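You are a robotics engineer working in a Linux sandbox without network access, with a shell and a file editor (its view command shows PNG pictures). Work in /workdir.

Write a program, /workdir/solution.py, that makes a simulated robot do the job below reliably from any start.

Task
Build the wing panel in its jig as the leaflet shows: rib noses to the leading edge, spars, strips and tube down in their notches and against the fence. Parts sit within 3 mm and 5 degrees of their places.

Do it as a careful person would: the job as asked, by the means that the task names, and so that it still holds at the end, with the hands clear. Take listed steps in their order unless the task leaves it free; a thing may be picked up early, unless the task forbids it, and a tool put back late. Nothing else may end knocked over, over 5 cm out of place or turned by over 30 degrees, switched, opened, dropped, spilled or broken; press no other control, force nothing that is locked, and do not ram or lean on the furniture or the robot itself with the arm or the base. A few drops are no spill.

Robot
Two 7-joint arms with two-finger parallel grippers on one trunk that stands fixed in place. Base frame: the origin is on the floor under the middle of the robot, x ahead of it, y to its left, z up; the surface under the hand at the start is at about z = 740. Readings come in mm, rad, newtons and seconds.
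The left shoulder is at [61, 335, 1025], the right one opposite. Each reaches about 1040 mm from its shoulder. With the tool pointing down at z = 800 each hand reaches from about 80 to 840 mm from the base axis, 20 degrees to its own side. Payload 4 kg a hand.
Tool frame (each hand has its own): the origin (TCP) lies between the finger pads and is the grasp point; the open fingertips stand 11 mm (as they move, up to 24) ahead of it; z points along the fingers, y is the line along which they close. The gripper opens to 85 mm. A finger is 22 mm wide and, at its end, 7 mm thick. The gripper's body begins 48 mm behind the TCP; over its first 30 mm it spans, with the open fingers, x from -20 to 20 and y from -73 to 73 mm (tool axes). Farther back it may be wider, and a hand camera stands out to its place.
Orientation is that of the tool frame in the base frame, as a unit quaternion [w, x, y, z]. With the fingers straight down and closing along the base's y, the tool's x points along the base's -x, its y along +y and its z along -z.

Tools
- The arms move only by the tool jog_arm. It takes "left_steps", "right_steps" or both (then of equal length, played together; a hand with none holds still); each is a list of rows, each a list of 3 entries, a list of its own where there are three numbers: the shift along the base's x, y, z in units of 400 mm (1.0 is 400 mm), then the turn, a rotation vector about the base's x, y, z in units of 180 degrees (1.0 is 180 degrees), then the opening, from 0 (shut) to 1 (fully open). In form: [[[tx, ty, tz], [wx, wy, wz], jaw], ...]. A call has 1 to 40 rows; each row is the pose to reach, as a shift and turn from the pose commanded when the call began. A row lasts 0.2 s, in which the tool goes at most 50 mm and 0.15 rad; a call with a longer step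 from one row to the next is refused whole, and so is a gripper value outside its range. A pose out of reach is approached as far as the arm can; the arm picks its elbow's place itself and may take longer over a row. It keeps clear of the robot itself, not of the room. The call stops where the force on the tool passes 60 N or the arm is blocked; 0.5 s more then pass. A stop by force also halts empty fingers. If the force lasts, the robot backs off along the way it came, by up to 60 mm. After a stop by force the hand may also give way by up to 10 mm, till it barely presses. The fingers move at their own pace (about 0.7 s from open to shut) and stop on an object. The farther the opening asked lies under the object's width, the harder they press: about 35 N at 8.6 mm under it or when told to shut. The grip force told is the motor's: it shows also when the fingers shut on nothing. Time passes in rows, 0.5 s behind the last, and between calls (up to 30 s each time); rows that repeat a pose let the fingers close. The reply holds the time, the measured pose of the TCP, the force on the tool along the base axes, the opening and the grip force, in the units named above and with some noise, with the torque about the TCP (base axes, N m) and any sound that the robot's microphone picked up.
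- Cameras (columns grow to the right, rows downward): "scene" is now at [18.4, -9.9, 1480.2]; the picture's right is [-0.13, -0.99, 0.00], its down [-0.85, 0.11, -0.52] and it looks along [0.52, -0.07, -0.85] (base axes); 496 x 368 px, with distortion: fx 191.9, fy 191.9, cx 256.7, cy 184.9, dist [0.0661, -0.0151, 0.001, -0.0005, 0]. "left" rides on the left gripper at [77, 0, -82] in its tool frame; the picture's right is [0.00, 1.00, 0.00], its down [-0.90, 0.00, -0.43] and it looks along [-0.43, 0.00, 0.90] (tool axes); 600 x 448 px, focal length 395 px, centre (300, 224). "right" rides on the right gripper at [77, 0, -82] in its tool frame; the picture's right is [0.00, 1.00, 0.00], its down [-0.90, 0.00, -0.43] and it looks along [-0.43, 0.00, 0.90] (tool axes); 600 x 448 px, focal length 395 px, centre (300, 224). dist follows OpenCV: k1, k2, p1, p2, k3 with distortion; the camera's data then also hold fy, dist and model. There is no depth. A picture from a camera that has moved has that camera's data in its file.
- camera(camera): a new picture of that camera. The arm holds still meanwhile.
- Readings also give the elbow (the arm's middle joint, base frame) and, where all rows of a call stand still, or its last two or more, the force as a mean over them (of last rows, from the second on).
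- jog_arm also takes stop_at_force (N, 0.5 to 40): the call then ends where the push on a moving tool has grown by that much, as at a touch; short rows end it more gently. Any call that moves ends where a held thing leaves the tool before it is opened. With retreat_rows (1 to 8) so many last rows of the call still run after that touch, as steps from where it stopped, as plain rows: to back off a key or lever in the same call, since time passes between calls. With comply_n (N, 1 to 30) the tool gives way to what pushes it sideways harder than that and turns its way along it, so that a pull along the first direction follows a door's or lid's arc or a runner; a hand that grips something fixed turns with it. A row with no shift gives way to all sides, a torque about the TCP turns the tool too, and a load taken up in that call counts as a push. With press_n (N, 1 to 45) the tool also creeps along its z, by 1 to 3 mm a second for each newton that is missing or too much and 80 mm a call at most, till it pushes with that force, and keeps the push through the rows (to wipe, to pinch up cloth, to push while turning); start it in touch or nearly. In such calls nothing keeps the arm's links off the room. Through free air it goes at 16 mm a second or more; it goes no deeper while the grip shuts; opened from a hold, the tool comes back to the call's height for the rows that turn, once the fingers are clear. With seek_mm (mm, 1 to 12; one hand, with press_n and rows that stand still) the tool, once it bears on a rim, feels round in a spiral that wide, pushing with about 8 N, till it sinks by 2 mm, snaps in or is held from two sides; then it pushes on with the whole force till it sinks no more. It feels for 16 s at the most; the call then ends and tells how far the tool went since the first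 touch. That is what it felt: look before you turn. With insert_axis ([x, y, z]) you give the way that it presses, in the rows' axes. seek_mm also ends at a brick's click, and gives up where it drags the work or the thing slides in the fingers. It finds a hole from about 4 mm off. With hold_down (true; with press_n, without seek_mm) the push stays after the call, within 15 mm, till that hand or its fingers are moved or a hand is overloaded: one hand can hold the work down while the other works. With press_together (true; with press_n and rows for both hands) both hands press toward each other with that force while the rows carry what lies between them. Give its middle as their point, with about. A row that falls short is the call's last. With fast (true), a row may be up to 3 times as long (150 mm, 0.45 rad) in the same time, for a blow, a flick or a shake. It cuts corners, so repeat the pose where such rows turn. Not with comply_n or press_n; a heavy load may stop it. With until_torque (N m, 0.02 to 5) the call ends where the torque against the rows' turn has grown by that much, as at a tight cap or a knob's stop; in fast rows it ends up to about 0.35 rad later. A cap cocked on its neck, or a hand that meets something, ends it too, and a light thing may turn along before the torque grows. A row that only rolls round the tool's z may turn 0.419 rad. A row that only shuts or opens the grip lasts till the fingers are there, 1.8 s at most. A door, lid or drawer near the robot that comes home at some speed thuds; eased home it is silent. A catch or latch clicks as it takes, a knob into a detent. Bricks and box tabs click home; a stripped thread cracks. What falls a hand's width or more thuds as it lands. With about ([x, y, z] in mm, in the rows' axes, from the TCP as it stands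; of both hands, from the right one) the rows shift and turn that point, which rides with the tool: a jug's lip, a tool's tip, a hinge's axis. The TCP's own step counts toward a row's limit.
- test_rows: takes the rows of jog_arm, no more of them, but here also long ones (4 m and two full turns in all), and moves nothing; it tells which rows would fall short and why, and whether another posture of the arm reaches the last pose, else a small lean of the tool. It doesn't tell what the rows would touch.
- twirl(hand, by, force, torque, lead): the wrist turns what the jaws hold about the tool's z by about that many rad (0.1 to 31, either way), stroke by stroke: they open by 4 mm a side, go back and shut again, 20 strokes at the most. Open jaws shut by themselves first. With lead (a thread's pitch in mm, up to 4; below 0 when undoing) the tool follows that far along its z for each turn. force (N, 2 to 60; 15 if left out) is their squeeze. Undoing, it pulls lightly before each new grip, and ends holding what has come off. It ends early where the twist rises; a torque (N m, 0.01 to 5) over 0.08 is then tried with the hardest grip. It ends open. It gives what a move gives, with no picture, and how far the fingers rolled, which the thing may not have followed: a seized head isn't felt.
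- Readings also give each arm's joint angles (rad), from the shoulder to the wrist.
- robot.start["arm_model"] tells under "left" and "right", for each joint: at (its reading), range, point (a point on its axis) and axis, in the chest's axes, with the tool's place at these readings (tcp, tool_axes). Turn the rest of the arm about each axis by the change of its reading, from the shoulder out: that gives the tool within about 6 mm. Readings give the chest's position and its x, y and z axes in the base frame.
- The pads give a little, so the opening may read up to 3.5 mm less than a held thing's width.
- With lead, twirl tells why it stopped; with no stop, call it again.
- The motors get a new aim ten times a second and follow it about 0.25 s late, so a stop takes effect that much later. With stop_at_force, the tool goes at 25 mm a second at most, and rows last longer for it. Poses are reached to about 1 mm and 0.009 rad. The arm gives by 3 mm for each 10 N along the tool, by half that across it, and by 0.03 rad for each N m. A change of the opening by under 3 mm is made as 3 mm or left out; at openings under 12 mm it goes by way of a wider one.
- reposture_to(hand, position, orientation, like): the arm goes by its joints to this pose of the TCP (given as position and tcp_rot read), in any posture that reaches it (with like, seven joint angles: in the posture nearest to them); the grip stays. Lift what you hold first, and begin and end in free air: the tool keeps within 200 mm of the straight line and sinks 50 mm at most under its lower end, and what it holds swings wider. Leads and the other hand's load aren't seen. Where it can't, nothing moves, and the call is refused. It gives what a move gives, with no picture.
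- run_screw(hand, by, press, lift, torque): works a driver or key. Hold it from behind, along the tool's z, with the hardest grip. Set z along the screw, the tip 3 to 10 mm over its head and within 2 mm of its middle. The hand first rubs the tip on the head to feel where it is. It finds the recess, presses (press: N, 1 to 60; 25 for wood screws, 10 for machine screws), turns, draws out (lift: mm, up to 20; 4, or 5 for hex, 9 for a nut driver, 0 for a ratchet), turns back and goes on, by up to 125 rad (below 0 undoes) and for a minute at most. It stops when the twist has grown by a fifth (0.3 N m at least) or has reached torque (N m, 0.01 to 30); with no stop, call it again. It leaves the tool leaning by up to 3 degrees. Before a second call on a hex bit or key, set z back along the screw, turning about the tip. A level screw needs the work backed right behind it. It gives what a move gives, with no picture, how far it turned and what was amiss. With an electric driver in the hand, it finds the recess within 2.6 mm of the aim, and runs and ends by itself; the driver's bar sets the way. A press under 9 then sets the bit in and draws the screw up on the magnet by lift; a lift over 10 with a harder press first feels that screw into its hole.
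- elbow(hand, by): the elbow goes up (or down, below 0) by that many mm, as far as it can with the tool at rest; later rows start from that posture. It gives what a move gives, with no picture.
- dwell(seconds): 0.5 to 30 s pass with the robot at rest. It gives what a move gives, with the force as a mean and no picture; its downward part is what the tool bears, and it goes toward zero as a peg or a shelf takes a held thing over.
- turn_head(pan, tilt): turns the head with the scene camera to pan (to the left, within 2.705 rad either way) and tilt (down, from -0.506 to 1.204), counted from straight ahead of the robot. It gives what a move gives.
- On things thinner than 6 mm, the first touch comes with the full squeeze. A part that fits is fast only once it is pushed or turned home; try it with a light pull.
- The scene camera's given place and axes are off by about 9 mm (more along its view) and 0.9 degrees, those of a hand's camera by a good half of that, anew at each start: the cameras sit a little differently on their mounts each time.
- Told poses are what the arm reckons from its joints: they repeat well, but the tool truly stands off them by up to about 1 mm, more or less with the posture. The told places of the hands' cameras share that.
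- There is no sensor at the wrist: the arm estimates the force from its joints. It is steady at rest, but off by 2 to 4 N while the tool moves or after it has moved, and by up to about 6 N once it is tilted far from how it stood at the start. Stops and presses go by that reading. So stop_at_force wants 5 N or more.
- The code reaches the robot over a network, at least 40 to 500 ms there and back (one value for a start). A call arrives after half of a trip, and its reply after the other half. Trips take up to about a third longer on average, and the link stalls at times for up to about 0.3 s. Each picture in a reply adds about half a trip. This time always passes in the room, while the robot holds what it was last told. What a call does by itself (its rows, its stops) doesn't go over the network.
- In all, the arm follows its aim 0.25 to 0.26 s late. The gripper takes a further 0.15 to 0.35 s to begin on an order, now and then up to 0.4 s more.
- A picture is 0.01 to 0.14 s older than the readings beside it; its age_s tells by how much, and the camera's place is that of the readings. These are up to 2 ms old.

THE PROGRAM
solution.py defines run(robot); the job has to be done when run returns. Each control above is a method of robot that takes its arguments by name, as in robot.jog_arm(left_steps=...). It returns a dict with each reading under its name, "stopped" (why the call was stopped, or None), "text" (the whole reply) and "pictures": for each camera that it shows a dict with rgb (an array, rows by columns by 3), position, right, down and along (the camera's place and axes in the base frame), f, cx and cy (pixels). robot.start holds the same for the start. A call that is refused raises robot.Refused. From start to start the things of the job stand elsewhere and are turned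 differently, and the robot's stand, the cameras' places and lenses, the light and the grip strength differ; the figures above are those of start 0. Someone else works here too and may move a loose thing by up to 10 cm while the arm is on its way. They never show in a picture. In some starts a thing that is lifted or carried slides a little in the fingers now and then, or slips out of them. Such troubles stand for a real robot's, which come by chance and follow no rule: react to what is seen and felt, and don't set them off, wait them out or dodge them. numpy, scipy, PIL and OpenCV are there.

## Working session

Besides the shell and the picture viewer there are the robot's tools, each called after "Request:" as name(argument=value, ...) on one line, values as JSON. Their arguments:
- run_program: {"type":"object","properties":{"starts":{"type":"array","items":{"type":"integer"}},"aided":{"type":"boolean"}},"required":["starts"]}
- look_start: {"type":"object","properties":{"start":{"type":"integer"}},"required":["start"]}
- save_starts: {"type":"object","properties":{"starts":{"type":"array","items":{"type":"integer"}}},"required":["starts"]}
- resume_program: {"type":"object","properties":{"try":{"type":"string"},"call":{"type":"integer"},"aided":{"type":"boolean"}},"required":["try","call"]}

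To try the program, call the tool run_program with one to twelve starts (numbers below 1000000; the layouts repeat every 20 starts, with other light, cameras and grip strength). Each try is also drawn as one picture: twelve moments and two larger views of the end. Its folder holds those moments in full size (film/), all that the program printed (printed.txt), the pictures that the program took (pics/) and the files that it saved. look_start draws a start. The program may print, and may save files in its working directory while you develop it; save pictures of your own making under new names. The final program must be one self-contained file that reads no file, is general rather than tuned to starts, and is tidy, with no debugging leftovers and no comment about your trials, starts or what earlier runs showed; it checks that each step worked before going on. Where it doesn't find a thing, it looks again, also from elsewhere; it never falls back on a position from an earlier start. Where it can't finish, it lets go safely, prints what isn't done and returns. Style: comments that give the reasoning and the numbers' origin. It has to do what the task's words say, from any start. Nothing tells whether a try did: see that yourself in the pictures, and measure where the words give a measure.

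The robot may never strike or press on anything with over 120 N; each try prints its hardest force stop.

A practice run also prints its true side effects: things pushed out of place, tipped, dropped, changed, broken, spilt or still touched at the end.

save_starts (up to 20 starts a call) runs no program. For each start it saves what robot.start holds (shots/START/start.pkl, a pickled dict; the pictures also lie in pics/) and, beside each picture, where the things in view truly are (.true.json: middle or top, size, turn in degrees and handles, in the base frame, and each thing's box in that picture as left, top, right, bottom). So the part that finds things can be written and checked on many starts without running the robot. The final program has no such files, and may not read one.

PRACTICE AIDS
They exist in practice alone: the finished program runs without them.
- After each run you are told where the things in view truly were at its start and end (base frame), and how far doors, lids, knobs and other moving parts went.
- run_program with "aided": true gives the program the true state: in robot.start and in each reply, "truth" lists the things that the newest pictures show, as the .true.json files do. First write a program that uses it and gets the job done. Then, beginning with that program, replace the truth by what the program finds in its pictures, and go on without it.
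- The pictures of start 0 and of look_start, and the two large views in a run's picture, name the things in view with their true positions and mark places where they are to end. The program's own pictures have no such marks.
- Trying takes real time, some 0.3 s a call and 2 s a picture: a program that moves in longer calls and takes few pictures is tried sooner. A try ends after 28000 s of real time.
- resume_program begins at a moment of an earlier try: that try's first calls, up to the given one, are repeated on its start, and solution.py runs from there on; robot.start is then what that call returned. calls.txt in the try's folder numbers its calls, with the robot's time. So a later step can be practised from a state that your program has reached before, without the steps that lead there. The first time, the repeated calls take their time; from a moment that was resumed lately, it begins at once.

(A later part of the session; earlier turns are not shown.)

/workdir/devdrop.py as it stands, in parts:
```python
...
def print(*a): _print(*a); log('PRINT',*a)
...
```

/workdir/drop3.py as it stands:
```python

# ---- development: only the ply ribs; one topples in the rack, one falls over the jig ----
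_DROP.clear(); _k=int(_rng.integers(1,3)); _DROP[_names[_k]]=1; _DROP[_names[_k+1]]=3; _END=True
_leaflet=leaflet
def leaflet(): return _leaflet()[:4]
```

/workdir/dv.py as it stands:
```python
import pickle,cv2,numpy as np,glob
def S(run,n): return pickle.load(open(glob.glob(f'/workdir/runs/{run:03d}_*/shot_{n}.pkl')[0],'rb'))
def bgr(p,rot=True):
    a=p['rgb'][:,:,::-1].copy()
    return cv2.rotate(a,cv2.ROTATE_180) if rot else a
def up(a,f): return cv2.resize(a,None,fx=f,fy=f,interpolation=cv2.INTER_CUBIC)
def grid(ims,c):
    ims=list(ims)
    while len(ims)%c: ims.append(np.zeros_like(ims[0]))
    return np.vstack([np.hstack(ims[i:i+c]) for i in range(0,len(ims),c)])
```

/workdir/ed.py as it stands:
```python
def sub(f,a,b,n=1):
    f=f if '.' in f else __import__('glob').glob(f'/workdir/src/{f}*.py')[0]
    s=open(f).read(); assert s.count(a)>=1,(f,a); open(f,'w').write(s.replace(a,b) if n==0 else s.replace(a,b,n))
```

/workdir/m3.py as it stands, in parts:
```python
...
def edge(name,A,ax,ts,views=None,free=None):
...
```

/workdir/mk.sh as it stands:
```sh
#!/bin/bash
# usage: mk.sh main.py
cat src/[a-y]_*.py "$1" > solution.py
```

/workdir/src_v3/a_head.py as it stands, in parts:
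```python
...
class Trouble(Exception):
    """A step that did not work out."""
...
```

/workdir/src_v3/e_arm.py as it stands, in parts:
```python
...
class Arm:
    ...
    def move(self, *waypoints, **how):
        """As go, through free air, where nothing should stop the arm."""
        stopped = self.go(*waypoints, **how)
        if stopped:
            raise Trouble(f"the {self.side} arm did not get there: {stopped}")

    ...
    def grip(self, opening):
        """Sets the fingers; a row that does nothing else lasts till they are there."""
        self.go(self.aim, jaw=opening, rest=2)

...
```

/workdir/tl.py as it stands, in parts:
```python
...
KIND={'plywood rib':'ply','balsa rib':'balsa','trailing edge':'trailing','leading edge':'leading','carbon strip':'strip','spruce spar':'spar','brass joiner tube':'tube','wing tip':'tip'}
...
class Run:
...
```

Request:
run_program(starts=[80,81,82,83,84,85,86,87], aided=true)

```text
start 80: the program ran to its end; ended at 2908 s after 1248 calls; force stops 0; side effects: none; picture: runs/025_start80/film.png
truly, at the start (base frame, mm): plywood rib middle [519.0, -417.0, 769.0], turned -99.0 degrees; plywood rib middle [540.0, -281.0, 769.0], turned -99.0 degrees; plywood rib middle [529.0, -349.0, 769.0], turned -99.0 degrees; balsa rib middle [543.0, -258.0, 769.0], turned -99.0 degrees; balsa rib middle [536.0, -304.0, 769.0], turned -99.0 degrees; balsa rib middle [533.0, -326.0, 769.0], turned -99.0 degrees; balsa rib middle [526.0, -372.0, 769.0], turned -99.0 degrees; balsa rib middle [523.0, -394.0, 769.0], turned -99.0 degrees; balsa rib middle [516.0, -440.0, 769.0], turned -99.0 degrees; trailing edge middle [565.0, 375.0, 756.0], turned 0.0 degrees; leading edge middle [566.0, 333.0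, 759.0], turned 0.0 degrees; carbon strip middle [566.0, 301.0, 755.0], turned 0.0 degrees; spruce spar middle [566.0, 272.0, 756.0], turned 0.0 degrees; carbon strip middle [566.0, 243.0, 755.0], turned 0.0 degrees; spruce spar middle [566.0, 214.0, 756.0], turned 0.0 degrees; brass joiner tube middle [318.0, 36.0, 744.0], turned 83.0 degrees
truly, at the end (base frame, mm): plywood rib middle [505.0, 115.0, 775.0], turned -90.0 degrees; plywood rib middle [538.0, -277.0, 766.0], turned 79.0 degrees; plywood rib middle [505.0, 155.0, 775.0], turned -90.0 degrees; balsa rib middle [547.0, -250.0, 769.0], turned -101.0 degrees; balsa rib middle [542.0, -300.0, 769.0], turned -101.0 degrees; balsa rib middle [535.0, -318.0, 769.0], turned -101.0 degrees; balsa rib middle [526.0, -363.0, 769.0], turned -101.0 degrees; balsa rib middle [522.0, -388.0, 769.0], turned -101.0 degrees; balsa rib middle [514.0, -431.0, 769.0], turned -101.0 degrees; trailing edge middle [565.0, 375.0, 756.0], turned 0.0 degrees; leading edge middle [566.0, 333.0, 759.0], turned 0.0 degrees; carbon strip middle [566.0, 301.0, 755.0], turned 0.0 degrees; spruce spar middle [566.0, 272.0, 756.0], turned 0.0 degrees; carbon strip middle [566.0, 243.0, 755.0], turned 0.0 degrees; spruce spar middle [533.0, -5.0, 766.0], turned -90.0 degrees; brass joiner tube middle [318.0, 36.0, 744.0], turned 83.0 degrees
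rib 1: it slipped out of the fingers
rib 2: it slipped out of the fingers
rib 2: it lay too near another rib
rib 2: the fingers shut to 0.0 mm, not 15.1
rib 3: the fingers shut to 0.0 mm, not 15.1
rib 3: the left arm did not get there: it fell short
rib 3: the fingers shut to 0.0 mm, not 15.1
rib 3: it slipped out of the fingers
rib 3: it no longer lies where it was
rib 3: it slipped out of the fingers
Stopped: the rib 3 could not be put in. Not done: rib 3.

start 81: the program ran to its end; ended at 696 s after 318 calls; force stops 0; side effects: none; picture: runs/025_start81/film.png
truly, at the start (base frame, mm): plywood rib middle [381.0, -456.0, 769.0], turned -92.0 degrees; plywood rib middle [385.0, -318.0, 769.0], turned -92.0 degrees; plywood rib middle [383.0, -387.0, 769.0], turned -92.0 degrees; balsa rib middle [386.0, -295.0, 769.0], turned -92.0 degrees; balsa rib middle [384.0, -341.0, 769.0], turned -92.0 degrees; balsa rib middle [384.0, -364.0, 769.0], turned -92.0 degrees; balsa rib middle [382.0, -410.0, 769.0], turned -92.0 degrees; balsa rib middle [381.0, -433.0, 769.0], turned -92.0 degrees; balsa rib middle [380.0, -479.0, 769.0], turned -92.0 degrees; trailing edge middle [447.0, 368.0, 756.0], turned -5.0 degrees; leading edge middle [443.0, 326.0, 759.0], turned -5.0 degrees; carbon strip middle [441.0, 294.0, 755.0], turned -5.0 degrees; spruce spar middle [438.0, 266.0, 756.0], turned -5.0 degrees; carbon strip middle [436.0, 237.0, 755.0], turned -5.0 degrees; spruce spar middle [433.0, 208.0, 756.0], turned -5.0 degrees; brass joiner tube middle [318.0, 89.0, 744.0], turned 133.0 degrees
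truly, at the end (base frame, mm): plywood rib middle [506.0, 26.0, 775.0], turned -90.0 degrees; plywood rib middle [506.0, 105.0, 775.0], turned -90.0 degrees; plywood rib middle [506.0, 65.0, 775.0], turned -90.0 degrees; balsa rib middle [386.0, -295.0, 769.0], turned -92.0 degrees; balsa rib middle [384.0, -341.0, 769.0], turned -92.0 degrees; balsa rib middle [383.0, -364.0, 769.0], turned -92.0 degrees; balsa rib middle [382.0, -410.0, 769.0], turned -92.0 degrees; balsa rib middle [381.0, -433.0, 769.0], turned -92.0 degrees; balsa rib middle [380.0, -479.0, 769.0], turned -92.0 degrees; trailing edge middle [447.0, 368.0, 756.0], turned -5.0 degrees; leading edge middle [443.0, 326.0, 759.0], turned -5.0 degrees; carbon strip middle [441.0, 294.0, 755.0], turned -5.0 degrees; spruce spar middle [438.0, 266.0, 756.0], turned -5.0 degrees; carbon strip middle [436.0, 237.0, 755.0], turned -5.0 degrees; spruce spar middle [533.0, -55.0, 766.0], turned -90.0 degrees; brass joiner tube middle [318.0, 89.0, 744.0], turned 133.0 degrees
lower spar: its end did not meet the fence
rib 1: it slipped out of the fingers
rib 1: it lay too near another rib
rib 2: it slipped out of the fingers

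start 82: the program ran to its end; ended at 687 s after 269 calls; force stops 0; side effects: none; picture: runs/025_start82/film.png
truly, at the start (base frame, mm): plywood rib middle [543.0, -302.0, 769.0], turned -90.0 degrees; plywood rib middle [542.0, -164.0, 769.0], turned -90.0 degrees; plywood rib middle [542.0, -233.0, 769.0], turned -90.0 degrees; balsa rib middle [542.0, -141.0, 769.0], turned -90.0 degrees; balsa rib middle [542.0, -187.0, 769.0], turned -90.0 degrees; balsa rib middle [542.0, -210.0, 769.0], turned -90.0 degrees; balsa rib middle [542.0, -256.0, 769.0], turned -90.0 degrees; balsa rib middle [543.0, -279.0, 769.0], turned -90.0 degrees; balsa rib middle [543.0, -325.0, 769.0], turned -90.0 degrees; trailing edge middle [593.0, 482.0, 756.0], turned -2.0 degrees; leading edge middle [565.0, 432.0, 759.0], turned 178.0 degrees; carbon strip middle [590.0, 408.0, 755.0], turned -2.0 degrees; spruce spar middle [589.0, 379.0, 756.0], turned -2.0 degrees; carbon strip middle [587.0, 350.0, 755.0], turned -2.0 degrees; spruce spar middle [586.0, 321.0, 756.0], turned -2.0 degrees; brass joiner tube middle [408.0, 120.0, 744.0], turned -113.0 degrees
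truly, at the end (base frame, mm): plywood rib middle [605.0, 175.0, 775.0], turned -90.0 degrees; plywood rib middle [606.0, 255.0, 775.0], turned -90.0 degrees; plywood rib middle [606.0, 215.0, 775.0], turned -90.0 degrees; balsa rib middle [542.0, -141.0, 769.0], turned -90.0 degrees; balsa rib middle [542.0, -187.0, 769.0], turned -90.0 degrees; balsa rib middle [542.0, -212.0, 770.0], turned -89.0 degrees; balsa rib middle [542.0, -258.0, 769.0], turned -90.0 degrees; balsa rib middle [543.0, -279.0, 769.0], turned -90.0 degrees; balsa rib middle [543.0, -325.0, 769.0], turned -90.0 degrees; trailing edge middle [593.0, 482.0, 756.0], turned -2.0 degrees; leading edge middle [565.0, 432.0, 759.0], turned 178.0 degrees; carbon strip middle [590.0, 408.0, 755.0], turned -2.0 degrees; spruce spar middle [589.0, 379.0, 756.0], turned -2.0 degrees; carbon strip middle [587.0, 350.0, 755.0], turned -2.0 degrees; spruce spar middle [633.0, 96.0, 766.0], turned -90.0 degrees; brass joiner tube middle [408.0, 120.0, 744.0], turned -113.0 degrees
rib 2: it slipped out of the fingers
rib 3: it slipped out of the fingers

start 83: the program ran to its end; ended at 694 s after 294 calls; force stops 0; side effects: none; picture: runs/025_start83/film.png
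truly, at the start (base frame, mm): plywood rib middle [502.0, -543.0, 769.0], turned -106.0 degrees; plywood rib middle [540.0, -410.0, 769.0], turned -106.0 degrees; plywood rib middle [521.0, -476.0, 769.0], turned -106.0 degrees; balsa rib middle [546.0, -388.0, 769.0], turned -106.0 degrees; balsa rib middle [533.0, -432.0, 769.0], turned -106.0 degrees; balsa rib middle [527.0, -454.0, 769.0], turned -106.0 degrees; balsa rib middle [515.0, -499.0, 769.0], turned -106.0 degrees; balsa rib middle [509.0, -521.0, 769.0], turned -106.0 degrees; balsa rib middle [496.0, -565.0, 769.0], turned -106.0 degrees; trailing edge middle [501.0, 308.0, 756.0], turned 2.0 degrees; leading edge middle [502.0, 266.0, 759.0], turned 2.0 degrees; carbon strip middle [503.0, 234.0, 755.0], turned 2.0 degrees; spruce spar middle [504.0, 205.0, 756.0], turned 2.0 degrees; carbon strip middle [505.0, 177.0, 755.0], turned 2.0 degrees; spruce spar middle [506.0, 148.0, 756.0], turned 2.0 degrees; brass joiner tube middle [355.0, 67.0, 744.0], turned -66.0 degrees
truly, at the end (base frame, mm): plywood rib middle [556.0, -25.0, 775.0], turned -90.0 degrees; plywood rib middle [556.0, 55.0, 775.0], turned -90.0 degrees; plywood rib middle [555.0, 15.0, 775.0], turned -90.0 degrees; balsa rib middle [566.0, -358.0, 751.0], turned -105.0 degrees; balsa rib middle [534.0, -429.0, 769.0], turned -105.0 degrees; balsa rib middle [528.0, -452.0, 769.0], turned -105.0 degrees; balsa rib middle [516.0, -496.0, 769.0], turned -105.0 degrees; balsa rib middle [510.0, -518.0, 769.0], turned -105.0 degrees; balsa rib middle [498.0, -563.0, 769.0], turned -105.0 degrees; trailing edge middle [501.0, 308.0, 756.0], turned 2.0 degrees; leading edge middle [502.0, 266.0, 759.0], turned 2.0 degrees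; carbon strip middle [503.0, 234.0, 755.0], turned 2.0 degrees; spruce spar middle [504.0, 205.0, 756.0], turned 2.0 degrees; carbon strip middle [505.0, 177.0, 755.0], turned 2.0 degrees; spruce spar middle [583.0, -104.0, 766.0], turned -90.0 degrees; brass joiner tube middle [355.0, 67.0, 744.0], turned -66.0 degrees
rib 1: it slipped out of the fingers
rib 1: it lay too near another rib
rib 2: it slipped out of the fingers

start 84: the program ran to its end; ended at 616 s after 228 calls; force stops 0; side effects: none; picture: runs/025_start84/film.png
truly, at the start (base frame, mm): plywood rib middle [444.0, -399.0, 769.0], turned -76.0 degrees; plywood rib middle [411.0, -265.0, 769.0], turned -76.0 degrees; plywood rib middle [427.0, -332.0, 769.0], turned -76.0 degrees; balsa rib middle [406.0, -243.0, 769.0], turned -76.0 degrees; balsa rib middle [417.0, -287.0, 769.0], turned -76.0 degrees; balsa rib middle [422.0, -310.0, 769.0], turned -76.0 degrees; balsa rib middle [433.0, -355.0, 769.0], turned -76.0 degrees; balsa rib middle [438.0, -377.0, 769.0], turned -76.0 degrees; balsa rib middle [449.0, -422.0, 769.0], turned -76.0 degrees; trailing edge middle [402.0, 418.0, 756.0], turned 1.0 degrees; leading edge middle [403.0, 376.0, 759.0], turned 1.0 degrees; carbon strip middle [404.0, 344.0, 755.0], turned 1.0 degrees; spruce spar middle [404.0, 315.0, 756.0], turned 1.0 degrees; carbon strip middle [405.0, 286.0, 755.0], turned 1.0 degrees; spruce spar middle [406.0, 257.0, 756.0], turned 1.0 degrees; brass joiner tube middle [288.0, 131.0, 744.0], turned 15.0 degrees
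truly, at the end (base frame, mm): plywood rib middle [456.0, 165.0, 775.0], turned -90.0 degrees; plywood rib middle [456.0, 205.0, 775.0], turned -90.0 degrees; plywood rib middle [456.0, 125.0, 775.0], turned -90.0 degrees; balsa rib middle [406.0, -243.0, 769.0], turned -76.0 degrees; balsa rib middle [416.0, -287.0, 769.0], turned -76.0 degrees; balsa rib middle [422.0, -309.0, 769.0], turned -76.0 degrees; balsa rib middle [433.0, -354.0, 769.0], turned -76.0 degrees; balsa rib middle [438.0, -376.0, 769.0], turned -76.0 degrees; balsa rib middle [449.0, -421.0, 769.0], turned -76.0 degrees; trailing edge middle [402.0, 418.0, 756.0], turned 1.0 degrees; leading edge middle [403.0, 376.0, 759.0], turned 1.0 degrees; carbon strip middle [404.0, 344.0, 755.0], turned 1.0 degrees; spruce spar middle [483.0, 46.0, 766.0], turned -90.0 degrees; carbon strip middle [405.0, 286.0, 755.0], turned 1.0 degrees; spruce spar middle [406.0, 257.0, 756.0], turned 1.0 degrees; brass joiner tube middle [288.0, 131.0, 744.0], turned 15.0 degrees
rib 1: it slipped out of the fingers
rib 2: it slipped out of the fingers

start 85: the program ran to its end; ended at 856 s after 403 calls; force stops 0; side effects: none; picture: runs/025_start85/film.png
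truly, at the start (base frame, mm): plywood rib middle [405.0, -322.0, 769.0], turned -91.0 degrees; plywood rib middle [407.0, -184.0, 769.0], turned -91.0 degrees; plywood rib middle [406.0, -253.0, 769.0], turned -91.0 degrees; balsa rib middle [408.0, -161.0, 769.0], turned -91.0 degrees; balsa rib middle [407.0, -207.0, 769.0], turned -91.0 degrees; balsa rib middle [407.0, -230.0, 769.0], turned -91.0 degrees; balsa rib middle [406.0, -276.0, 769.0], turned -91.0 degrees; balsa rib middle [406.0, -299.0, 769.0], turned -91.0 degrees; balsa rib middle [405.0, -345.0, 769.0], turned -91.0 degrees; trailing edge middle [480.0, 492.0, 756.0], turned 14.0 degrees; leading edge middle [491.0, 451.0, 759.0], turned 14.0 degrees; carbon strip middle [499.0, 420.0, 755.0], turned 14.0 degrees; spruce spar middle [506.0, 392.0, 756.0], turned 14.0 degrees; carbon strip middle [513.0, 364.0, 755.0], turned 14.0 degrees; spruce spar middle [520.0, 336.0, 756.0], turned 14.0 degrees; brass joiner tube middle [319.0, 174.0, 744.0], turned -27.0 degrees
truly, at the end (base frame, mm): plywood rib middle [506.0, 215.0, 775.0], turned -90.0 degrees; plywood rib middle [506.0, 175.0, 775.0], turned -90.0 degrees; plywood rib middle [507.0, 255.0, 775.0], turned -90.0 degrees; balsa rib middle [408.0, -161.0, 769.0], turned -91.0 degrees; balsa rib middle [407.0, -209.0, 769.0], turned -91.0 degrees; balsa rib middle [407.0, -230.0, 769.0], turned -91.0 degrees; balsa rib middle [406.0, -276.0, 769.0], turned -91.0 degrees; balsa rib middle [406.0, -299.0, 769.0], turned -91.0 degrees; balsa rib middle [405.0, -345.0, 769.0], turned -91.0 degrees; trailing edge middle [480.0, 492.0, 756.0], turned 14.0 degrees; leading edge middle [491.0, 451.0, 759.0], turned 14.0 degrees; carbon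 strip middle [499.0, 420.0, 755.0], turned 14.0 degrees; spruce spar middle [533.0, 96.0, 766.0], turned -90.0 degrees; carbon strip middle [513.0, 364.0, 755.0], turned 14.0 degrees; spruce spar middle [520.0, 336.0, 756.0], turned 14.0 degrees; brass joiner tube middle [319.0, 174.0, 744.0], turned -27.0 degrees
rib 1: it slipped out of the fingers
rib 1: the fingers shut to 0.0 mm, not 15.1
rib 2: it slipped out of the fingers

start 86: the program ran to its end; ended at 612 s after 285 calls; force stops 0; side effects: none; picture: runs/025_start86/film.png
truly, at the start (base frame, mm): plywood rib middle [663.0, -550.0, 769.0], turned -117.0 degrees; plywood rib middle [726.0, -427.0, 769.0], turned -117.0 degrees; plywood rib middle [694.0, -489.0, 769.0], turned -117.0 degrees; balsa rib middle [737.0, -407.0, 769.0], turned -117.0 degrees; balsa rib middle [716.0, -448.0, 769.0], turned -117.0 degrees; balsa rib middle [705.0, -468.0, 769.0], turned -117.0 degrees; balsa rib middle [684.0, -509.0, 769.0], turned -117.0 degrees; balsa rib middle [673.0, -530.0, 769.0], turned -117.0 degrees; balsa rib middle [652.0, -570.0, 769.0], turned -117.0 degrees; trailing edge middle [627.0, 304.0, 756.0], turned -1.0 degrees; leading edge middle [626.0, 262.0, 759.0], turned -1.0 degrees; carbon strip middle [626.0, 230.0, 755.0], turned -1.0 degrees; spruce spar middle [625.0, 201.0, 756.0], turned -1.0 degrees; carbon strip middle [625.0, 172.0, 755.0], turned -1.0 degrees; spruce spar middle [625.0, 143.0, 756.0], turned -1.0 degrees; brass joiner tube middle [485.0, -60.0, 744.0], turned 118.0 degrees
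truly, at the end (base frame, mm): plywood rib middle [656.0, -24.0, 775.0], turned -90.0 degrees; plywood rib middle [656.0, 55.0, 775.0], turned -90.0 degrees; plywood rib middle [657.0, 15.0, 775.0], turned -90.0 degrees; balsa rib middle [716.0, -448.0, 769.0], turned -117.0 degrees; balsa rib middle [705.0, -468.0, 769.0], turned -117.0 degrees; balsa rib middle [685.0, -510.0, 769.0], turned -117.0 degrees; balsa rib middle [673.0, -530.0, 769.0], turned -117.0 degrees; balsa rib middle [652.0, -570.0, 769.0], turned -117.0 degrees; trailing edge middle [627.0, 304.0, 756.0], turned -1.0 degrees; leading edge middle [626.0, 262.0, 759.0], turned -1.0 degrees; carbon strip middle [626.0, 230.0, 755.0], turned -1.0 degrees; spruce spar middle [625.0, 201.0, 756.0], turned -1.0 degrees; carbon strip middle [625.0, 172.0, 755.0], turned -1.0 degrees; spruce spar middle [683.0, -104.0, 766.0], turned -90.0 degrees; brass joiner tube middle [485.0, -60.0, 744.0], turned 118.0 degrees; wing tip middle [473.0, -313.0, 746.0], turned 24.0 degrees
rib 2: it slipped out of the fingers
rib 3: it slipped out of the fingers

start 87: the program ran to its end; ended at 1995 s after 883 calls; force stops 0; side effects: none; picture: runs/025_start87/film.png
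truly, at the start (base frame, mm): plywood rib middle [596.0, -392.0, 769.0], turned -96.0 degrees; plywood rib middle [612.0, -255.0, 769.0], turned -96.0 degrees; plywood rib middle [604.0, -324.0, 769.0], turned -96.0 degrees; balsa rib middle [614.0, -232.0, 769.0], turned -96.0 degrees; balsa rib middle [609.0, -278.0, 769.0], turned -96.0 degrees; balsa rib middle [606.0, -301.0, 769.0], turned -96.0 degrees; balsa rib middle [601.0, -346.0, 769.0], turned -96.0 degrees; balsa rib middle [599.0, -369.0, 769.0], turned -96.0 degrees; balsa rib middle [594.0, -415.0, 769.0], turned -96.0 degrees; trailing edge middle [626.0, 438.0, 756.0], turned -2.0 degrees; leading edge middle [625.0, 396.0, 759.0], turned -2.0 degrees; carbon strip middle [623.0, 364.0, 755.0], turned -2.0 degrees; spruce spar middle [622.0, 335.0, 756.0], turned -2.0 degrees; carbon strip middle [621.0, 307.0, 755.0], turned -2.0 degrees; spruce spar middle [620.0, 278.0, 756.0], turned -2.0 degrees; brass joiner tube middle [458.0, 190.0, 744.0], turned -78.0 degrees
truly, at the end (base frame, mm): plywood rib middle [656.0, 165.0, 775.0], turned -90.0 degrees; plywood rib middle [656.0, 125.0, 775.0], turned -90.0 degrees; plywood rib middle [656.0, 205.0, 775.0], turned -90.0 degrees; balsa rib middle [611.0, -226.0, 769.0], turned -95.0 degrees; balsa rib middle [605.0, -267.0, 774.0], turned -88.0 degrees; balsa rib middle [606.0, -296.0, 769.0], turned -95.0 degrees; balsa rib middle [601.0, -342.0, 769.0], turned -95.0 degrees; balsa rib middle [599.0, -365.0, 769.0], turned -95.0 degrees; balsa rib middle [595.0, -411.0, 769.0], turned -95.0 degrees; trailing edge middle [626.0, 438.0, 756.0], turned -2.0 degrees; leading edge middle [625.0, 396.0, 759.0], turned -2.0 degrees; carbon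 strip middle [623.0, 364.0, 755.0], turned -2.0 degrees; spruce spar middle [683.0, 46.0, 766.0], turned -90.0 degrees; carbon strip middle [621.0, 307.0, 755.0], turned -2.0 degrees; spruce spar middle [620.0, 278.0, 756.0], turned -2.0 degrees; brass joiner tube middle [458.0, 190.0, 744.0], turned -78.0 degrees
rib 1: it slipped out of the fingers
rib 1: the fingers shut to 0.0 mm, not 15.1
rib 2: it slipped out of the fingers
rib 2: it lay too near another rib
rib 3: the fingers shut to 0.0 mm, not 15.1
rib 3: it lay too near another rib
rib 3: the fingers shut to 0.0 mm, not 15.1
rib 3: the fingers shut to 4.6 mm, not 20.6
rib 3: the fingers shut to 0.0 mm, not 15.1
```

```bash
cd /workdir; python t65.py $(ls runs | grep -E '^025') 2>&1 | sed -E 's/ +/ /g' | cut -c1-165; sed -n '/lower spar$/,/rib 1$/p' runs/025_start81/log.txt | grep -v "spot\|examine" | cut -c1-170 | head -24
```

```text
025_start80
 206 l rib [ -0. 126. 19.] up [-0. 1. 0.04] spot [-62.7 0.5 7.8] tip z 20.3 open 19.5 -> 19.9 F [0.4, -1.3, -1.3] stop [771.0, 774.0] 90
 318 l rib [ 27. -299. 14.] up [ 0. -1. 0.] spot [-61.3 -2.8 5.8] tip z 16.2 open 19.9 -> 0.0 F [0.8, -1.5, 3.8] [764.0, 767.0] 90
 426 l rib [ -7. 126. 19.] up [-0. 1. 0.04] spot [-41.9 0.1 10.8] tip z 19.9 open 25.7 -> 25.7 F [0.7, -2.2, -1.9] stop [771.0, 774.0] 90
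 435 r rib [ -7. 126. 19.] up [-0. 1. 0.04] spot [ 0.5 -4.8 13.6] tip z 14.9 open 32.0 -> 26.5 F [1.3, 0.6, 0.5] [771.0, 774.0] 90
 554 l rib [ 27. -296. 13.] up [-0. -1. 0.02] spot [-60.7 -3.1 4.2] tip z 16.4 open 19.1 -> 0.0 F [-1.0, -3.3, 2.7] [762.0, 779.0] 91
 676 l rib [ 26. -289. 13.] up [-0. -1. 0.02] spot [-39.7 -7.7 9.6] tip z 21.3 open 25.0 -> 25.0 F [-0.1, -0.3, -1.2] stop [764.0, 767.0] 90
 799 r rib [ 25. -289. 13.] up [-0. -1. 0.02] spot [ 0.2 -15.4 13.7] tip z 28.7 open 32.0 -> 32.0 F [0.0, 0.0, 0.5] stop [764.0, 767.0] 90
 806 r rib [ 25. -289. 13.] up [-0. -1. 0.02] spot [-21.4 -12.3 13.3] tip z 25.7 open 29.2 -> 29.2 F [0.9, 0.2, 2.2] stop [764.0, 767.0] 90
 816 l rib [ 25. -289. 13.] up [-0. -1. 0.02] spot [ 24.5 -21.4 12.8] tip z 34.5 open 32.0 -> 32.0 F [-0.2, -1.3, -3.1] stop [764.0, 767.0] 90
 824 r rib [ 25. -289. 13.] up [-0. -1. 0.02] spot [ 63.6 -12.8 11.2] tip z 25.8 open 26.1 -> 26.1 F [0.5, 0.4, 0.5] stop [764.0, 767.0] 90
 833 l rib [ 26. -289. 13.] up [-0. -1. 0.02] spot [-61.1 1.5 8.1] tip z 11.9 open 19.1 -> 0.0 F [1.1, -1.1, -2.4] [764.0, 767.0] 90
 945 l rib [ 27. -287. 13.] up [-0. -1. 0.01] spot [-61.4 1.6 7.9] tip z 12.0 open 19.1 -> 15.6 F [-1.6, -1.4, -1.8] [764.0, 767.0] 90
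 1055 l rib [ 29. -285. 17.] up [ 0.02 -0.97 -0.25] spot [-62.1 -2.3 6.6] tip z 16.4 open 19.1 -> 19.1 F [0.7, -0.8, -1.9] stop [760.0, 771.0] 102
 1063 r rib [ 29. -285. 17.] up [ 0.02 -0.97 -0.25] spot [42.1 -2.8 14.7] tip z 17.2 open 31.2 -> 31.2 F [0.9, 2.8, 2.3] stop [763.0, 768.0] 92
 1072 l rib [ 30. -286. 17.] up [ 0.01 -0.97 -0.25] spot [-41.3 -2.9 10.1] tip z 17.0 open 25.4 -> 25.4 F [-0.1, -2.6, -2.2] stop [764.0, 767.0] 90
 1081 r rib [ 29. -287. 18.] up [ 0.02 -0.97 -0.25] spot [ 0.7 -2. 13.2] tip z 16.3 open 31.2 -> 31.2 F [1.2, 2.8, 2.9] stop [764.0, 767.0] 90
 1208 l rib [ 29. -286. 14.] up [-0. -1. 0.01] spot [-18.2 -6.7 13.6] tip z 20.4 open 30.0 -> 30.0 F [-2.4, 1.6, -0.8] stop [764.0, 767.0] 90
 1217 r rib [ 29. -287. 14.] up [-0. -1. 0.01] spot [21. -9.8 14.8] tip z 23.5 open 32.4 -> 32.4 F [0.3, 3.9, 1.1] stop [764.0, 767.0] 90
 1224 r rib [ 28. -288. 14.] up [-0. -1. 0.01] spot [ 63. -14.1 11.8] tip z 27.6 open 26.5 -> 26.5 F [-0.8, 1.6, 1.2] stop [764.0, 767.0] 90
 1233 l rib [ 29. -288. 14.] up [-0. -1. 0.01] spot [-60.9 1.7 8.2] tip z 12.1 open 19.9 -> 15.6 F [-0.4, -0.3, 1.4] [764.0, 767.0] 90
025_start81
 154 r rib [-116. -274. 13.] up [ 0. -1. 0.03] spot [-63.8 -1.5 7.5] tip z 14.3 open 19.6 -> 19.6 F [0.0, -0.5, 0.4] stop [764.0, 767.0] 90
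 188 r rib [-140. -274. 14.] up [ 0. -1. 0.] spot [-64.5 3. 7.5] tip z 10.5 open 19.9 -> 14.8 F [0.8, 1.6, 0.9] [764.0, 767.0] 90
025_start82
 155 l rib [ -65. -339. 13.] up [ 0. -1. -0.] spot [-62.3 1.1 7.3] tip z 11.9 open 19.2 -> 14.7 F [-3.2, 0.2, 6.2] [764.0, 767.0] 90
025_start83
 128 r rib [ -8. -284. 14.] up [ 0. 1. -0.01] spot [-62.6 4.9 6.7] tip z 18.4 open 19.7 -> 19.7 F [1.2, -2.0, 2.0] stop [764.0, 767.0] 90
 163 r rib [ -30. -276. 14.] up [ 0. 1. -0.02] spot [-62.8 -4.5 7.3] tip z 9.0 open 19.7 -> 17.3 F [0.6, -1.1, 0.3] [764.0, 767.0] 90
025_start84
025_start85
 130 l rib [ -94. -292. 13.] up [ 0. -1. 0.01] spot [-62.8 0.8 7. ] tip z 12.7 open 19.9 -> 0.0 F [-0.9, 0.7, 8.0] [764.0, 767.0] 90
 260 l rib [ -2. 137. 20.] up [ 0. 1. -0.03] spot [-62.7 -0.2 7.9] tip z 19.2 open 19.5 -> 14.7 F [-1.0, 1.0, 6.1] stop [771.0, 774.0] 90
 345 l rib [ -95. -293. 13.] up [-0. -1. 0.01] spot [-63.3 1.9 6.3] tip z 11.5 open 19.1 -> 14.7 F [-0.3, 0.9, 7.3] [764.0, 767.0] 90
025_start86
 155 r rib [ 34. -394. 13.] up [ 0. -1. -0.01] spot [-62.8 1.5 9.3] tip z 11.5 open 19.2 -> 15.2 F [-1.1, -0.9, 4.5] stop [764.0, 767.0] 90
025_start87
 125 l rib [ -46. -290. 13.] up [-0. 1. 0.] spot [-60.5 1.5 8.5] tip z 14.4 open 20.1 -> 0.0 F [0.3, -0.8, 3.8] [759.0, 810.0] 87
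 253 l rib [ 6. 134. 20.] up [-0. 1. -0.06] spot [-63.1 0.3 7.2] tip z 19.9 open 19.4 -> 19.4 F [-0.1, -0.1, 3.1] stop [771.0, 774.0] 90
 290 l rib [-16. 131. 20.] up [-0. 1. 0.04] spot [-63.3 -4.6 8. ] tip z 15.6 open 19.4 -> 15.2 F [2.1, 1.9, -0.1] [771.0, 774.0] 90
 370 l rib [ -45. -292. 13.] up [-0. 1. -0.01] spot [-60.4 2.5 8.3] tip z 15.4 open 19.8 -> 0.0 F [-2.1, 1.1, 4.1] [759.0, 823.0] 86
 463 r rib [ -47. -296. 13.] up [-0. 1. -0.01] spot [-41.8 10.6 10.3] tip z 23.7 open 25.1 -> 25.1 F [-0.8, -1.1, 1.4] stop [764.0, 767.0] 90
 499 l rib [ -72. -294. 13.] up [-0. 1. -0.01] spot [-60. -1.3 6.8] tip z 11.7 open 19.8 -> 0.0 F [-1.0, 1.9, 3.5] [764.0, 767.0] 90
 592 r rib [ -79. -293. 21.] up [ 0.18 0.98 -0.06] spot [-41.7 -1.4 10.4] tip z 11.0 open 25.5 -> 4.6 F [-1.9, -1.7, 4.5] stop [756.0, 788.0] 92
 710 r rib [ -78. -284. 19.] up [ 0.19 0.98 -0.01] spot [ 0.2 5.7 13.6] tip z 24.5 open 31.5 -> 31.5 F [-1.6, -1.0, 1.0] stop [756.0, 787.0] 90
 719 l rib [ -78. -284. 19.] up [ 0.19 0.98 -0.01] spot [-61.6 -3.3 6.8] tip z 4.4 open 19.8 -> 0.0 F [0.1, -0.5, 1.3] [756.0, 787.0] 90
 812 r rib [ -83. -277. 24.] up [ 0.23 0.96 -0.15] spot [-20.4 8.3 11.6] tip z 25.2 open 29.3 -> 29.3 F [-1.5, 0.1, 0.8] stop [754.0, 794.0] 98
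 819 r rib [ -83. -277. 24.] up [ 0.23 0.96 -0.15] spot [21. -4.9 13.4] tip z 21.8 open 32.3 -> 27.0 F [-1.2, -1.2, 0.4] [754.0, 794.0] 98
127s call 49 lower spar
   grip left side 0 [175.  -0.   0.] [ 0. 20. 10.]
   fit last_look [16] [-0.66 -0.    0.    0.    0.    0.03] [0.98 0.  ] T[-1.3 16.5  0.7] y-0 t0
    clasp 61 7.9 [ 0.1  0.4 -0.2] [-0.7, 0.4, 1.2]
   TROUBLE 67 feel_fence its end did not meet the fence
   TROUBLE 67 insert its end did not meet the fence
PRINT lower spar: its end did not meet the fence
   FIND 81 [-72, 265, 0, 85, 0, 0] T[-2.4 -0.9  0.7] y-0 t0
   grip left side 0 [175.  -0.   0.] [ 0. 20. 10.]
   fit last_look [19] [-0.99  0.    0.    0.    0.   -0.02] [0.98 0.  ] T[-1.4 -0.9  0.7] y-0 t0
    clasp 87 7.9 [-0.3  0.2 -0. ] [-2.0, 0.1, 1.6]
    STOP 93 feel_fence the force on the tool changed by as much
   fence 1.08
   jig 20 [0.05 0.67 0.63 0.13 0.01 0.03] 0.96
   jig 21 [-0.24  0.53  0.14  0.15 -0.02  0.02] 1.0
   fit measure [20] [-0.   -0.   -1.36  0.23  0.    0.  ] [0.89 0.5 ] T[-1.1 -0.   1. ] y0 t0
   fit measure [21] [-0.77  0.    0.    0.    0.    0.15] [0.85 0.  ] T[ 0.6 -1.6  2.1] y-0 t0
   lower 106 0.03 [-0.24 -0.27  2.44  0.11 -0.    0.04] [-2.1, -2.9, 2.6] 7.9 T[ 0.6 -1.8  1.5] y-0 t0
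   jig 22 [ 0.33  0.13  0.   -0.01 -0.06 -0.04] 0.89
   fit seated [22] [ 0.   -1.09  0.38 -0.    0.    0.  ] [0.9  0.75] T[-0.6 -0.5 -0.6] y0 t0
   fit seated [22] [ 0.   -1.09  0.38 -0.    0.    0.  ] [0.9  0.75] T[-0.6 -0.5 -0.6] y0 t0
243s call 113 rib 1
```

```bash
cd /workdir; for s in 80 82 85 87; do echo == $s; grep -A6 "grip .* side -\?90" runs/025_start$s/log.txt | grep "grip\|last_look\|clasp\|PRINT" | grep -v TROUBLE| sed -E 's/ +/ /g; s/fit last_look/LL/; s/\[[0-9]+\] \[[^]]*\]//; s/the force on the tool.*//' | tr '\n' '|' | sed 's/| grip/\n grip/g' | cut -c1-210 | head -8; echo; done
```

```text
== 80
 grip left side 90 [176. 0. 2.] [-63. 4. 8.]| LL  [0.61 0.61] T[-0.5 -0. -0.4] y-35 t90| STOP 208 clasp |BLOCKED clasp 209 19.9 [ -0.2 0.2 -32.1] [-0.6, -1.7, -0.4]|PRINT rib 2: it lay too near another rib
 grip left side -90 [171. -12. -0.] [-63. -7. 8.]| LL  [0.44 0.62] T[-1.1 0.9 0.7] y-166 t90|PRINT rib 2: the fingers shut to 0.0 mm, not 15.1
 grip left side 90 [177. 0. 2.] [-42. 4. 10.]| LL  [0.58 0.57] T[-0.5 0.1 -0.5] y32 t90| STOP 428 clasp |BLOCKED clasp 429 25.7 [ -0. -0.1 -32.1] [-0.3, -0.4, -3.2]
 grip right side 90 [177. 0. 2.] [ 0. 4. 14.]| LL  [0.61 0.59] T[ 0.7 0.3 -1.1] y32 t90| clasp 438 26.5 [ 0.5 -0.2 0.1] [1.4, 0.6, 0.8]| LL  [0.8 0.52] T[ 1.9 0.7 -0.7] y54 t72| clasp 453 3.1 [-0.1 -0.3 -0.1] [
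 grip left side -90 [170. -12. -1.] [-63. -7. 8.]| LL  [0.64 0.57] T[-1.2 0.6 -0.6] y-170 t90|PRINT rib 3: the fingers shut to 0.0 mm, not 15.1
 grip left side -90 [168. -12. -1.] [-42. -7. 10.]| LL  [0.6 0.6] T[-1. 0.8 -0.5] y-118 t90| STOP 678 clasp |BLOCKED clasp 679 25.0 [ 6.2 -0.2 -31. ] [-0.3, -1.2, -4.1]|PRINT rib 3: the left arm did not get the
 grip right side -90 [168. 0. -1.] [-0. -4. 14.]| LL  [0.63 0.69] T[0.7 0.3 0.2] y-118 t90| STOP 801 clasp |BLOCKED clasp 802 32.0 [ -0.3 -0.1 -31.2] [-0.7, -0.8, -1.6]
 grip right side -90 [168. 0. -1.] [-21. -4. 13.]| LL  [0.6 0.66] T[0.5 0.3 0. ] y-118 t90| STOP 809 clasp |BLOCKED clasp 810 29.2 [ 0.4 -0. -31.9] [1.0, -0.3, -0.3]

== 82
 grip left side -90 [174. -0. 0.] [-63. -4. 8.]| LL  [0.66 0.65] T[1.7 0.3 0.8] y-176 t90| clasp 158 14.7 [ 0.5 -0.3 -3.5] [-2.0, 1.3, 6.9]| LL  [0.79 0.61] T[-0.2 0.6 -0.5] y16 t49|

== 85
 grip left side -90 [175. -0. -1.] [-63. -4. 8.]| LL  [0.62 0.66] T[ 1.2 1. -0.6] y16 t90|PRINT rib 1: the fingers shut to 0.0 mm, not 15.1
 grip left side 90 [-175. -0. -2.] [-63. 4. 8.]| LL  [0.72 0.44] T[0.3 0.2 0.4] y171 t90| STOP 262 clasp | clasp 264 14.7 [ 0.3 1.8 -4.5] [-0.4, -1.3, 5.8]| LL  [0.36 0.22] T[-0.2 0. 0.3] y-2 t43
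 grip left side -90 [173. 0. -1.] [-63. -4. 8.]| LL  [0.63 0.67] T[ 1.1 0.8 -0.8] y21 t90| clasp 348 14.7 [-0.6 1.7 -2.7] [-0.1, -0.8, 6.2]| LL  [0.55 0.37] T[-0.1 0.4 -2.4] y-0 t46| clasp 363 2.7 [-0.1 -0.2 -0

== 87
 grip left side 90 [-179. -18. 0.] [-63. 7. 8.]| LL  [0.75 0.56] T[-0.7 -0. -1.6] y71 t90|PRINT rib 1: the fingers shut to 0.0 mm, not 15.1
 grip left side 90 [-174. 0. -3.] [-63. 4. 8.]| LL  [0.65 0.51] T[-0.1 0.6 -1.5] y-36 t90| STOP 255 clasp |BLOCKED clasp 256 19.4 [ 0.6 0.3 -32.2] [0.2, 0.8, -0.4]|PRINT rib 2: it lay too near another rib
 grip left side 90 [-174. 0. 2.] [-63. 4. 8.]| LL  [0.59 0.65] T[-0.8 -0.3 -1.3] y-177 t90| clasp 293 15.2 [-0.2 0.3 -0.2] [2.2, 2.1, -0.3]| LL  [0.73 0.61] T[-0.5 0.4 -2.7] y-15 t49| clasp 308 3.0 [-0.1 0.2 0.
 grip left side 90 [-177. -24. -1.] [-63. 8. 8.]| LL  [0.78 0.54] T[-0.3 0. -1. ] y107 t90|PRINT rib 3: the fingers shut to 0.0 mm, not 15.1
 grip right side 90 [-173. 0. -1.] [-42. 4. 10.]| LL  [0.62 0.6 ] T[ 1. -1.4 -1.7] y155 t90| STOP 465 clasp |BLOCKED clasp 466 25.1 [ -0. -0.6 -31.6] [-0.1, -1.4, -0.2]|PRINT rib 3: it lay too near another rib
 grip left side 90 [-174. -20. -0.] [-63. 8. 8.]| LL  [0.71 0.63] T[-0.7 -0.1 -1.4] y152 t90|PRINT rib 3: the fingers shut to 0.0 mm, not 15.1
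 grip right side 90 [-168. -11. -3.] [-42. 4. 10.]| LL  [0.64 0.67] T[ 1. -1.5 -1.6] y103 t92| STOP 594 clasp |PRINT rib 3: the fingers shut to 4.6 mm, not 20.6
 grip right side 90 [-169. -11. -1.] [ 0. 4. 14.]| LL  [0.7 0.47] T[ 1.1 -0.5 -1.4] y91 t90| STOP 712 clasp |BLOCKED clasp 713 31.5 [ 0. 0.1 -31.6] [-0.3, 0.9, -2.2]
```

```bash
cd /workdir; cat > t67.py <<'E'
from tl import *
import sys
r=Run(sys.argv[1]); kind=sys.argv[2]; a,b=int(sys.argv[3]),int(sys.argv[4]); last=None
for c in r.calls:
    if not c['truth'] or not a<=c['n']<=b: continue
    T=[(*t['centre'],t['yaw'],t['tilt']) for t in c['truth'] if KIND.get(t['name']) in kind.split(',')]
    if last is not None:
        ch=[t for t in T if min([np.abs(np.array(t)-l)[[0,1,2,4]].max() for l in last]+[99])>2.5]
        if ch: print(c['n'],c['part'],c['step'],[tuple(int(x) for x in t) for t in ch][:4])
    last=T+[l for l in (last or []) if len(T)<len(last)][:12]
E
python t67.py 025_start83 balsa,ply 120 200 | cut -c1-200 | head -24;  python t67.py 025_start80 balsa,ply 200 440 | cut -c1-200 | head -24
```

```text
135 rib 1 shove [(521, -396, 765, 79, 90)]
136 rib 1 let_go [(504, -540, 769, -105, 0), (522, -393, 765, 128, 90), (547, -382, 769, -105, 13), (534, -429, 769, -105, 0)]
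165 rib 1 clasp [(544, -382, 774, -104, 5)]
166 rib 1 clasp [(523, -392, 766, -107, 87), (545, -379, 774, -101, 6)]
167 rib 1 install [(524, -393, 781, -111, 87), (545, -379, 789, -100, 8)]
168 rib 1 install [(524, -393, 804, -115, 87), (545, -379, 812, -100, 8)]
170 rib 1 hand_over [(525, -393, 819, -121, 87), (546, -378, 827, -100, 9)]
171 rib 1 hand_over [(525, -393, 884, -123, 87), (545, -379, 893, -100, 9)]
172 rib 1 hand_over [(449, -36, 1028, 93, 75), (566, -358, 751, -105, 95)]
175 rib 1 hand_over [(451, 14, 965, 93, 75)]
181 rib 1 clasp [(451, 14, 965, 88, 72)]
186 rib 1 hand_over [(435, 450, 972, -90, 59)]
187 rib 1 hand_over [(469, 56, 998, 0, 19)]
190 rib 1 hand_over [(470, 5, 937, 0, 19)]
213 rib 2 shove [(498, 108, 772, -61, 90)]
321 rib 2 clasp [(536, -284, 772, 171, 90), (538, -302, 769, -99, 9)]
322 rib 2 let_go [(536, -287, 770, 171, 90), (537, -305, 770, -99, 3)]
323 rib 2 let_go [(536, -287, 765, 90, 90), (538, -304, 769, -99, 0)]
439 rib 2 install [(497, 107, 788, -97, 89)]
440 rib 2 install [(497, 107, 805, -116, 89)]
```

```bash
cd /workdir; cat > e2.py <<'E'
from ed import sub
sub('f_','self.holds = 0.28 *','self.holds = 0.3 *')
sub('f_','4.5 if self.flat','5.5 if self.flat')
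sub('g_','''                    options += [(cost + abs(lean) + hand / 9, turned, (spot_, side, hand, lean, roll))
                                for hand in (0, 180) for lean in range(-44, 45, 2)]
''','''                    # A leaning finger stands on its corner, and its pad misses a flat rib's edge.
                    options += [(cost + abs(lean) * (15 if grip.flat else 1) + hand / 9, turned,
                                 (spot_, side, hand, lean, roll))
                                for hand in (0, 180) for lean in range(-44, 45, 2)]
''')
sub('g_','''        under, over = (1.5, 0.9) if part.stick else (min(2.5, grip.width / 2), 2.4)
        if not -under < arm.width - grip.width < over:
            raise Trouble(f"the fingers shut to {arm.width:.1f} mm, not {grip.width:.1f}")
''','''        under = 1.5 if part.stick else min(2.5, grip.width / 2)
        over = 0.9 if part.stick else 1.6 if part.rib else 2.4
        if not -under < arm.width - grip.width < over:
            if not grip.flat:
                raise Trouble(f"the fingers shut to {arm.width:.1f} mm, not {grip.width:.1f}")
            arm.grip(grip.opening)
            return arm.move(pose @ grip.over, pace=5)
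''')
sub('g_','''        None if something is in the way."""''','''        None if something is in the way or a flat rib has escaped them."""''')
E
python e2.py; (cat dev.py; echo "NDROP=1"; cat drop2.py drop3.py; echo "ATTEMPTS=5") > devdrop.py; ./mk.sh devdrop.py; python -c "import solution"
```

```text
(no output)
```

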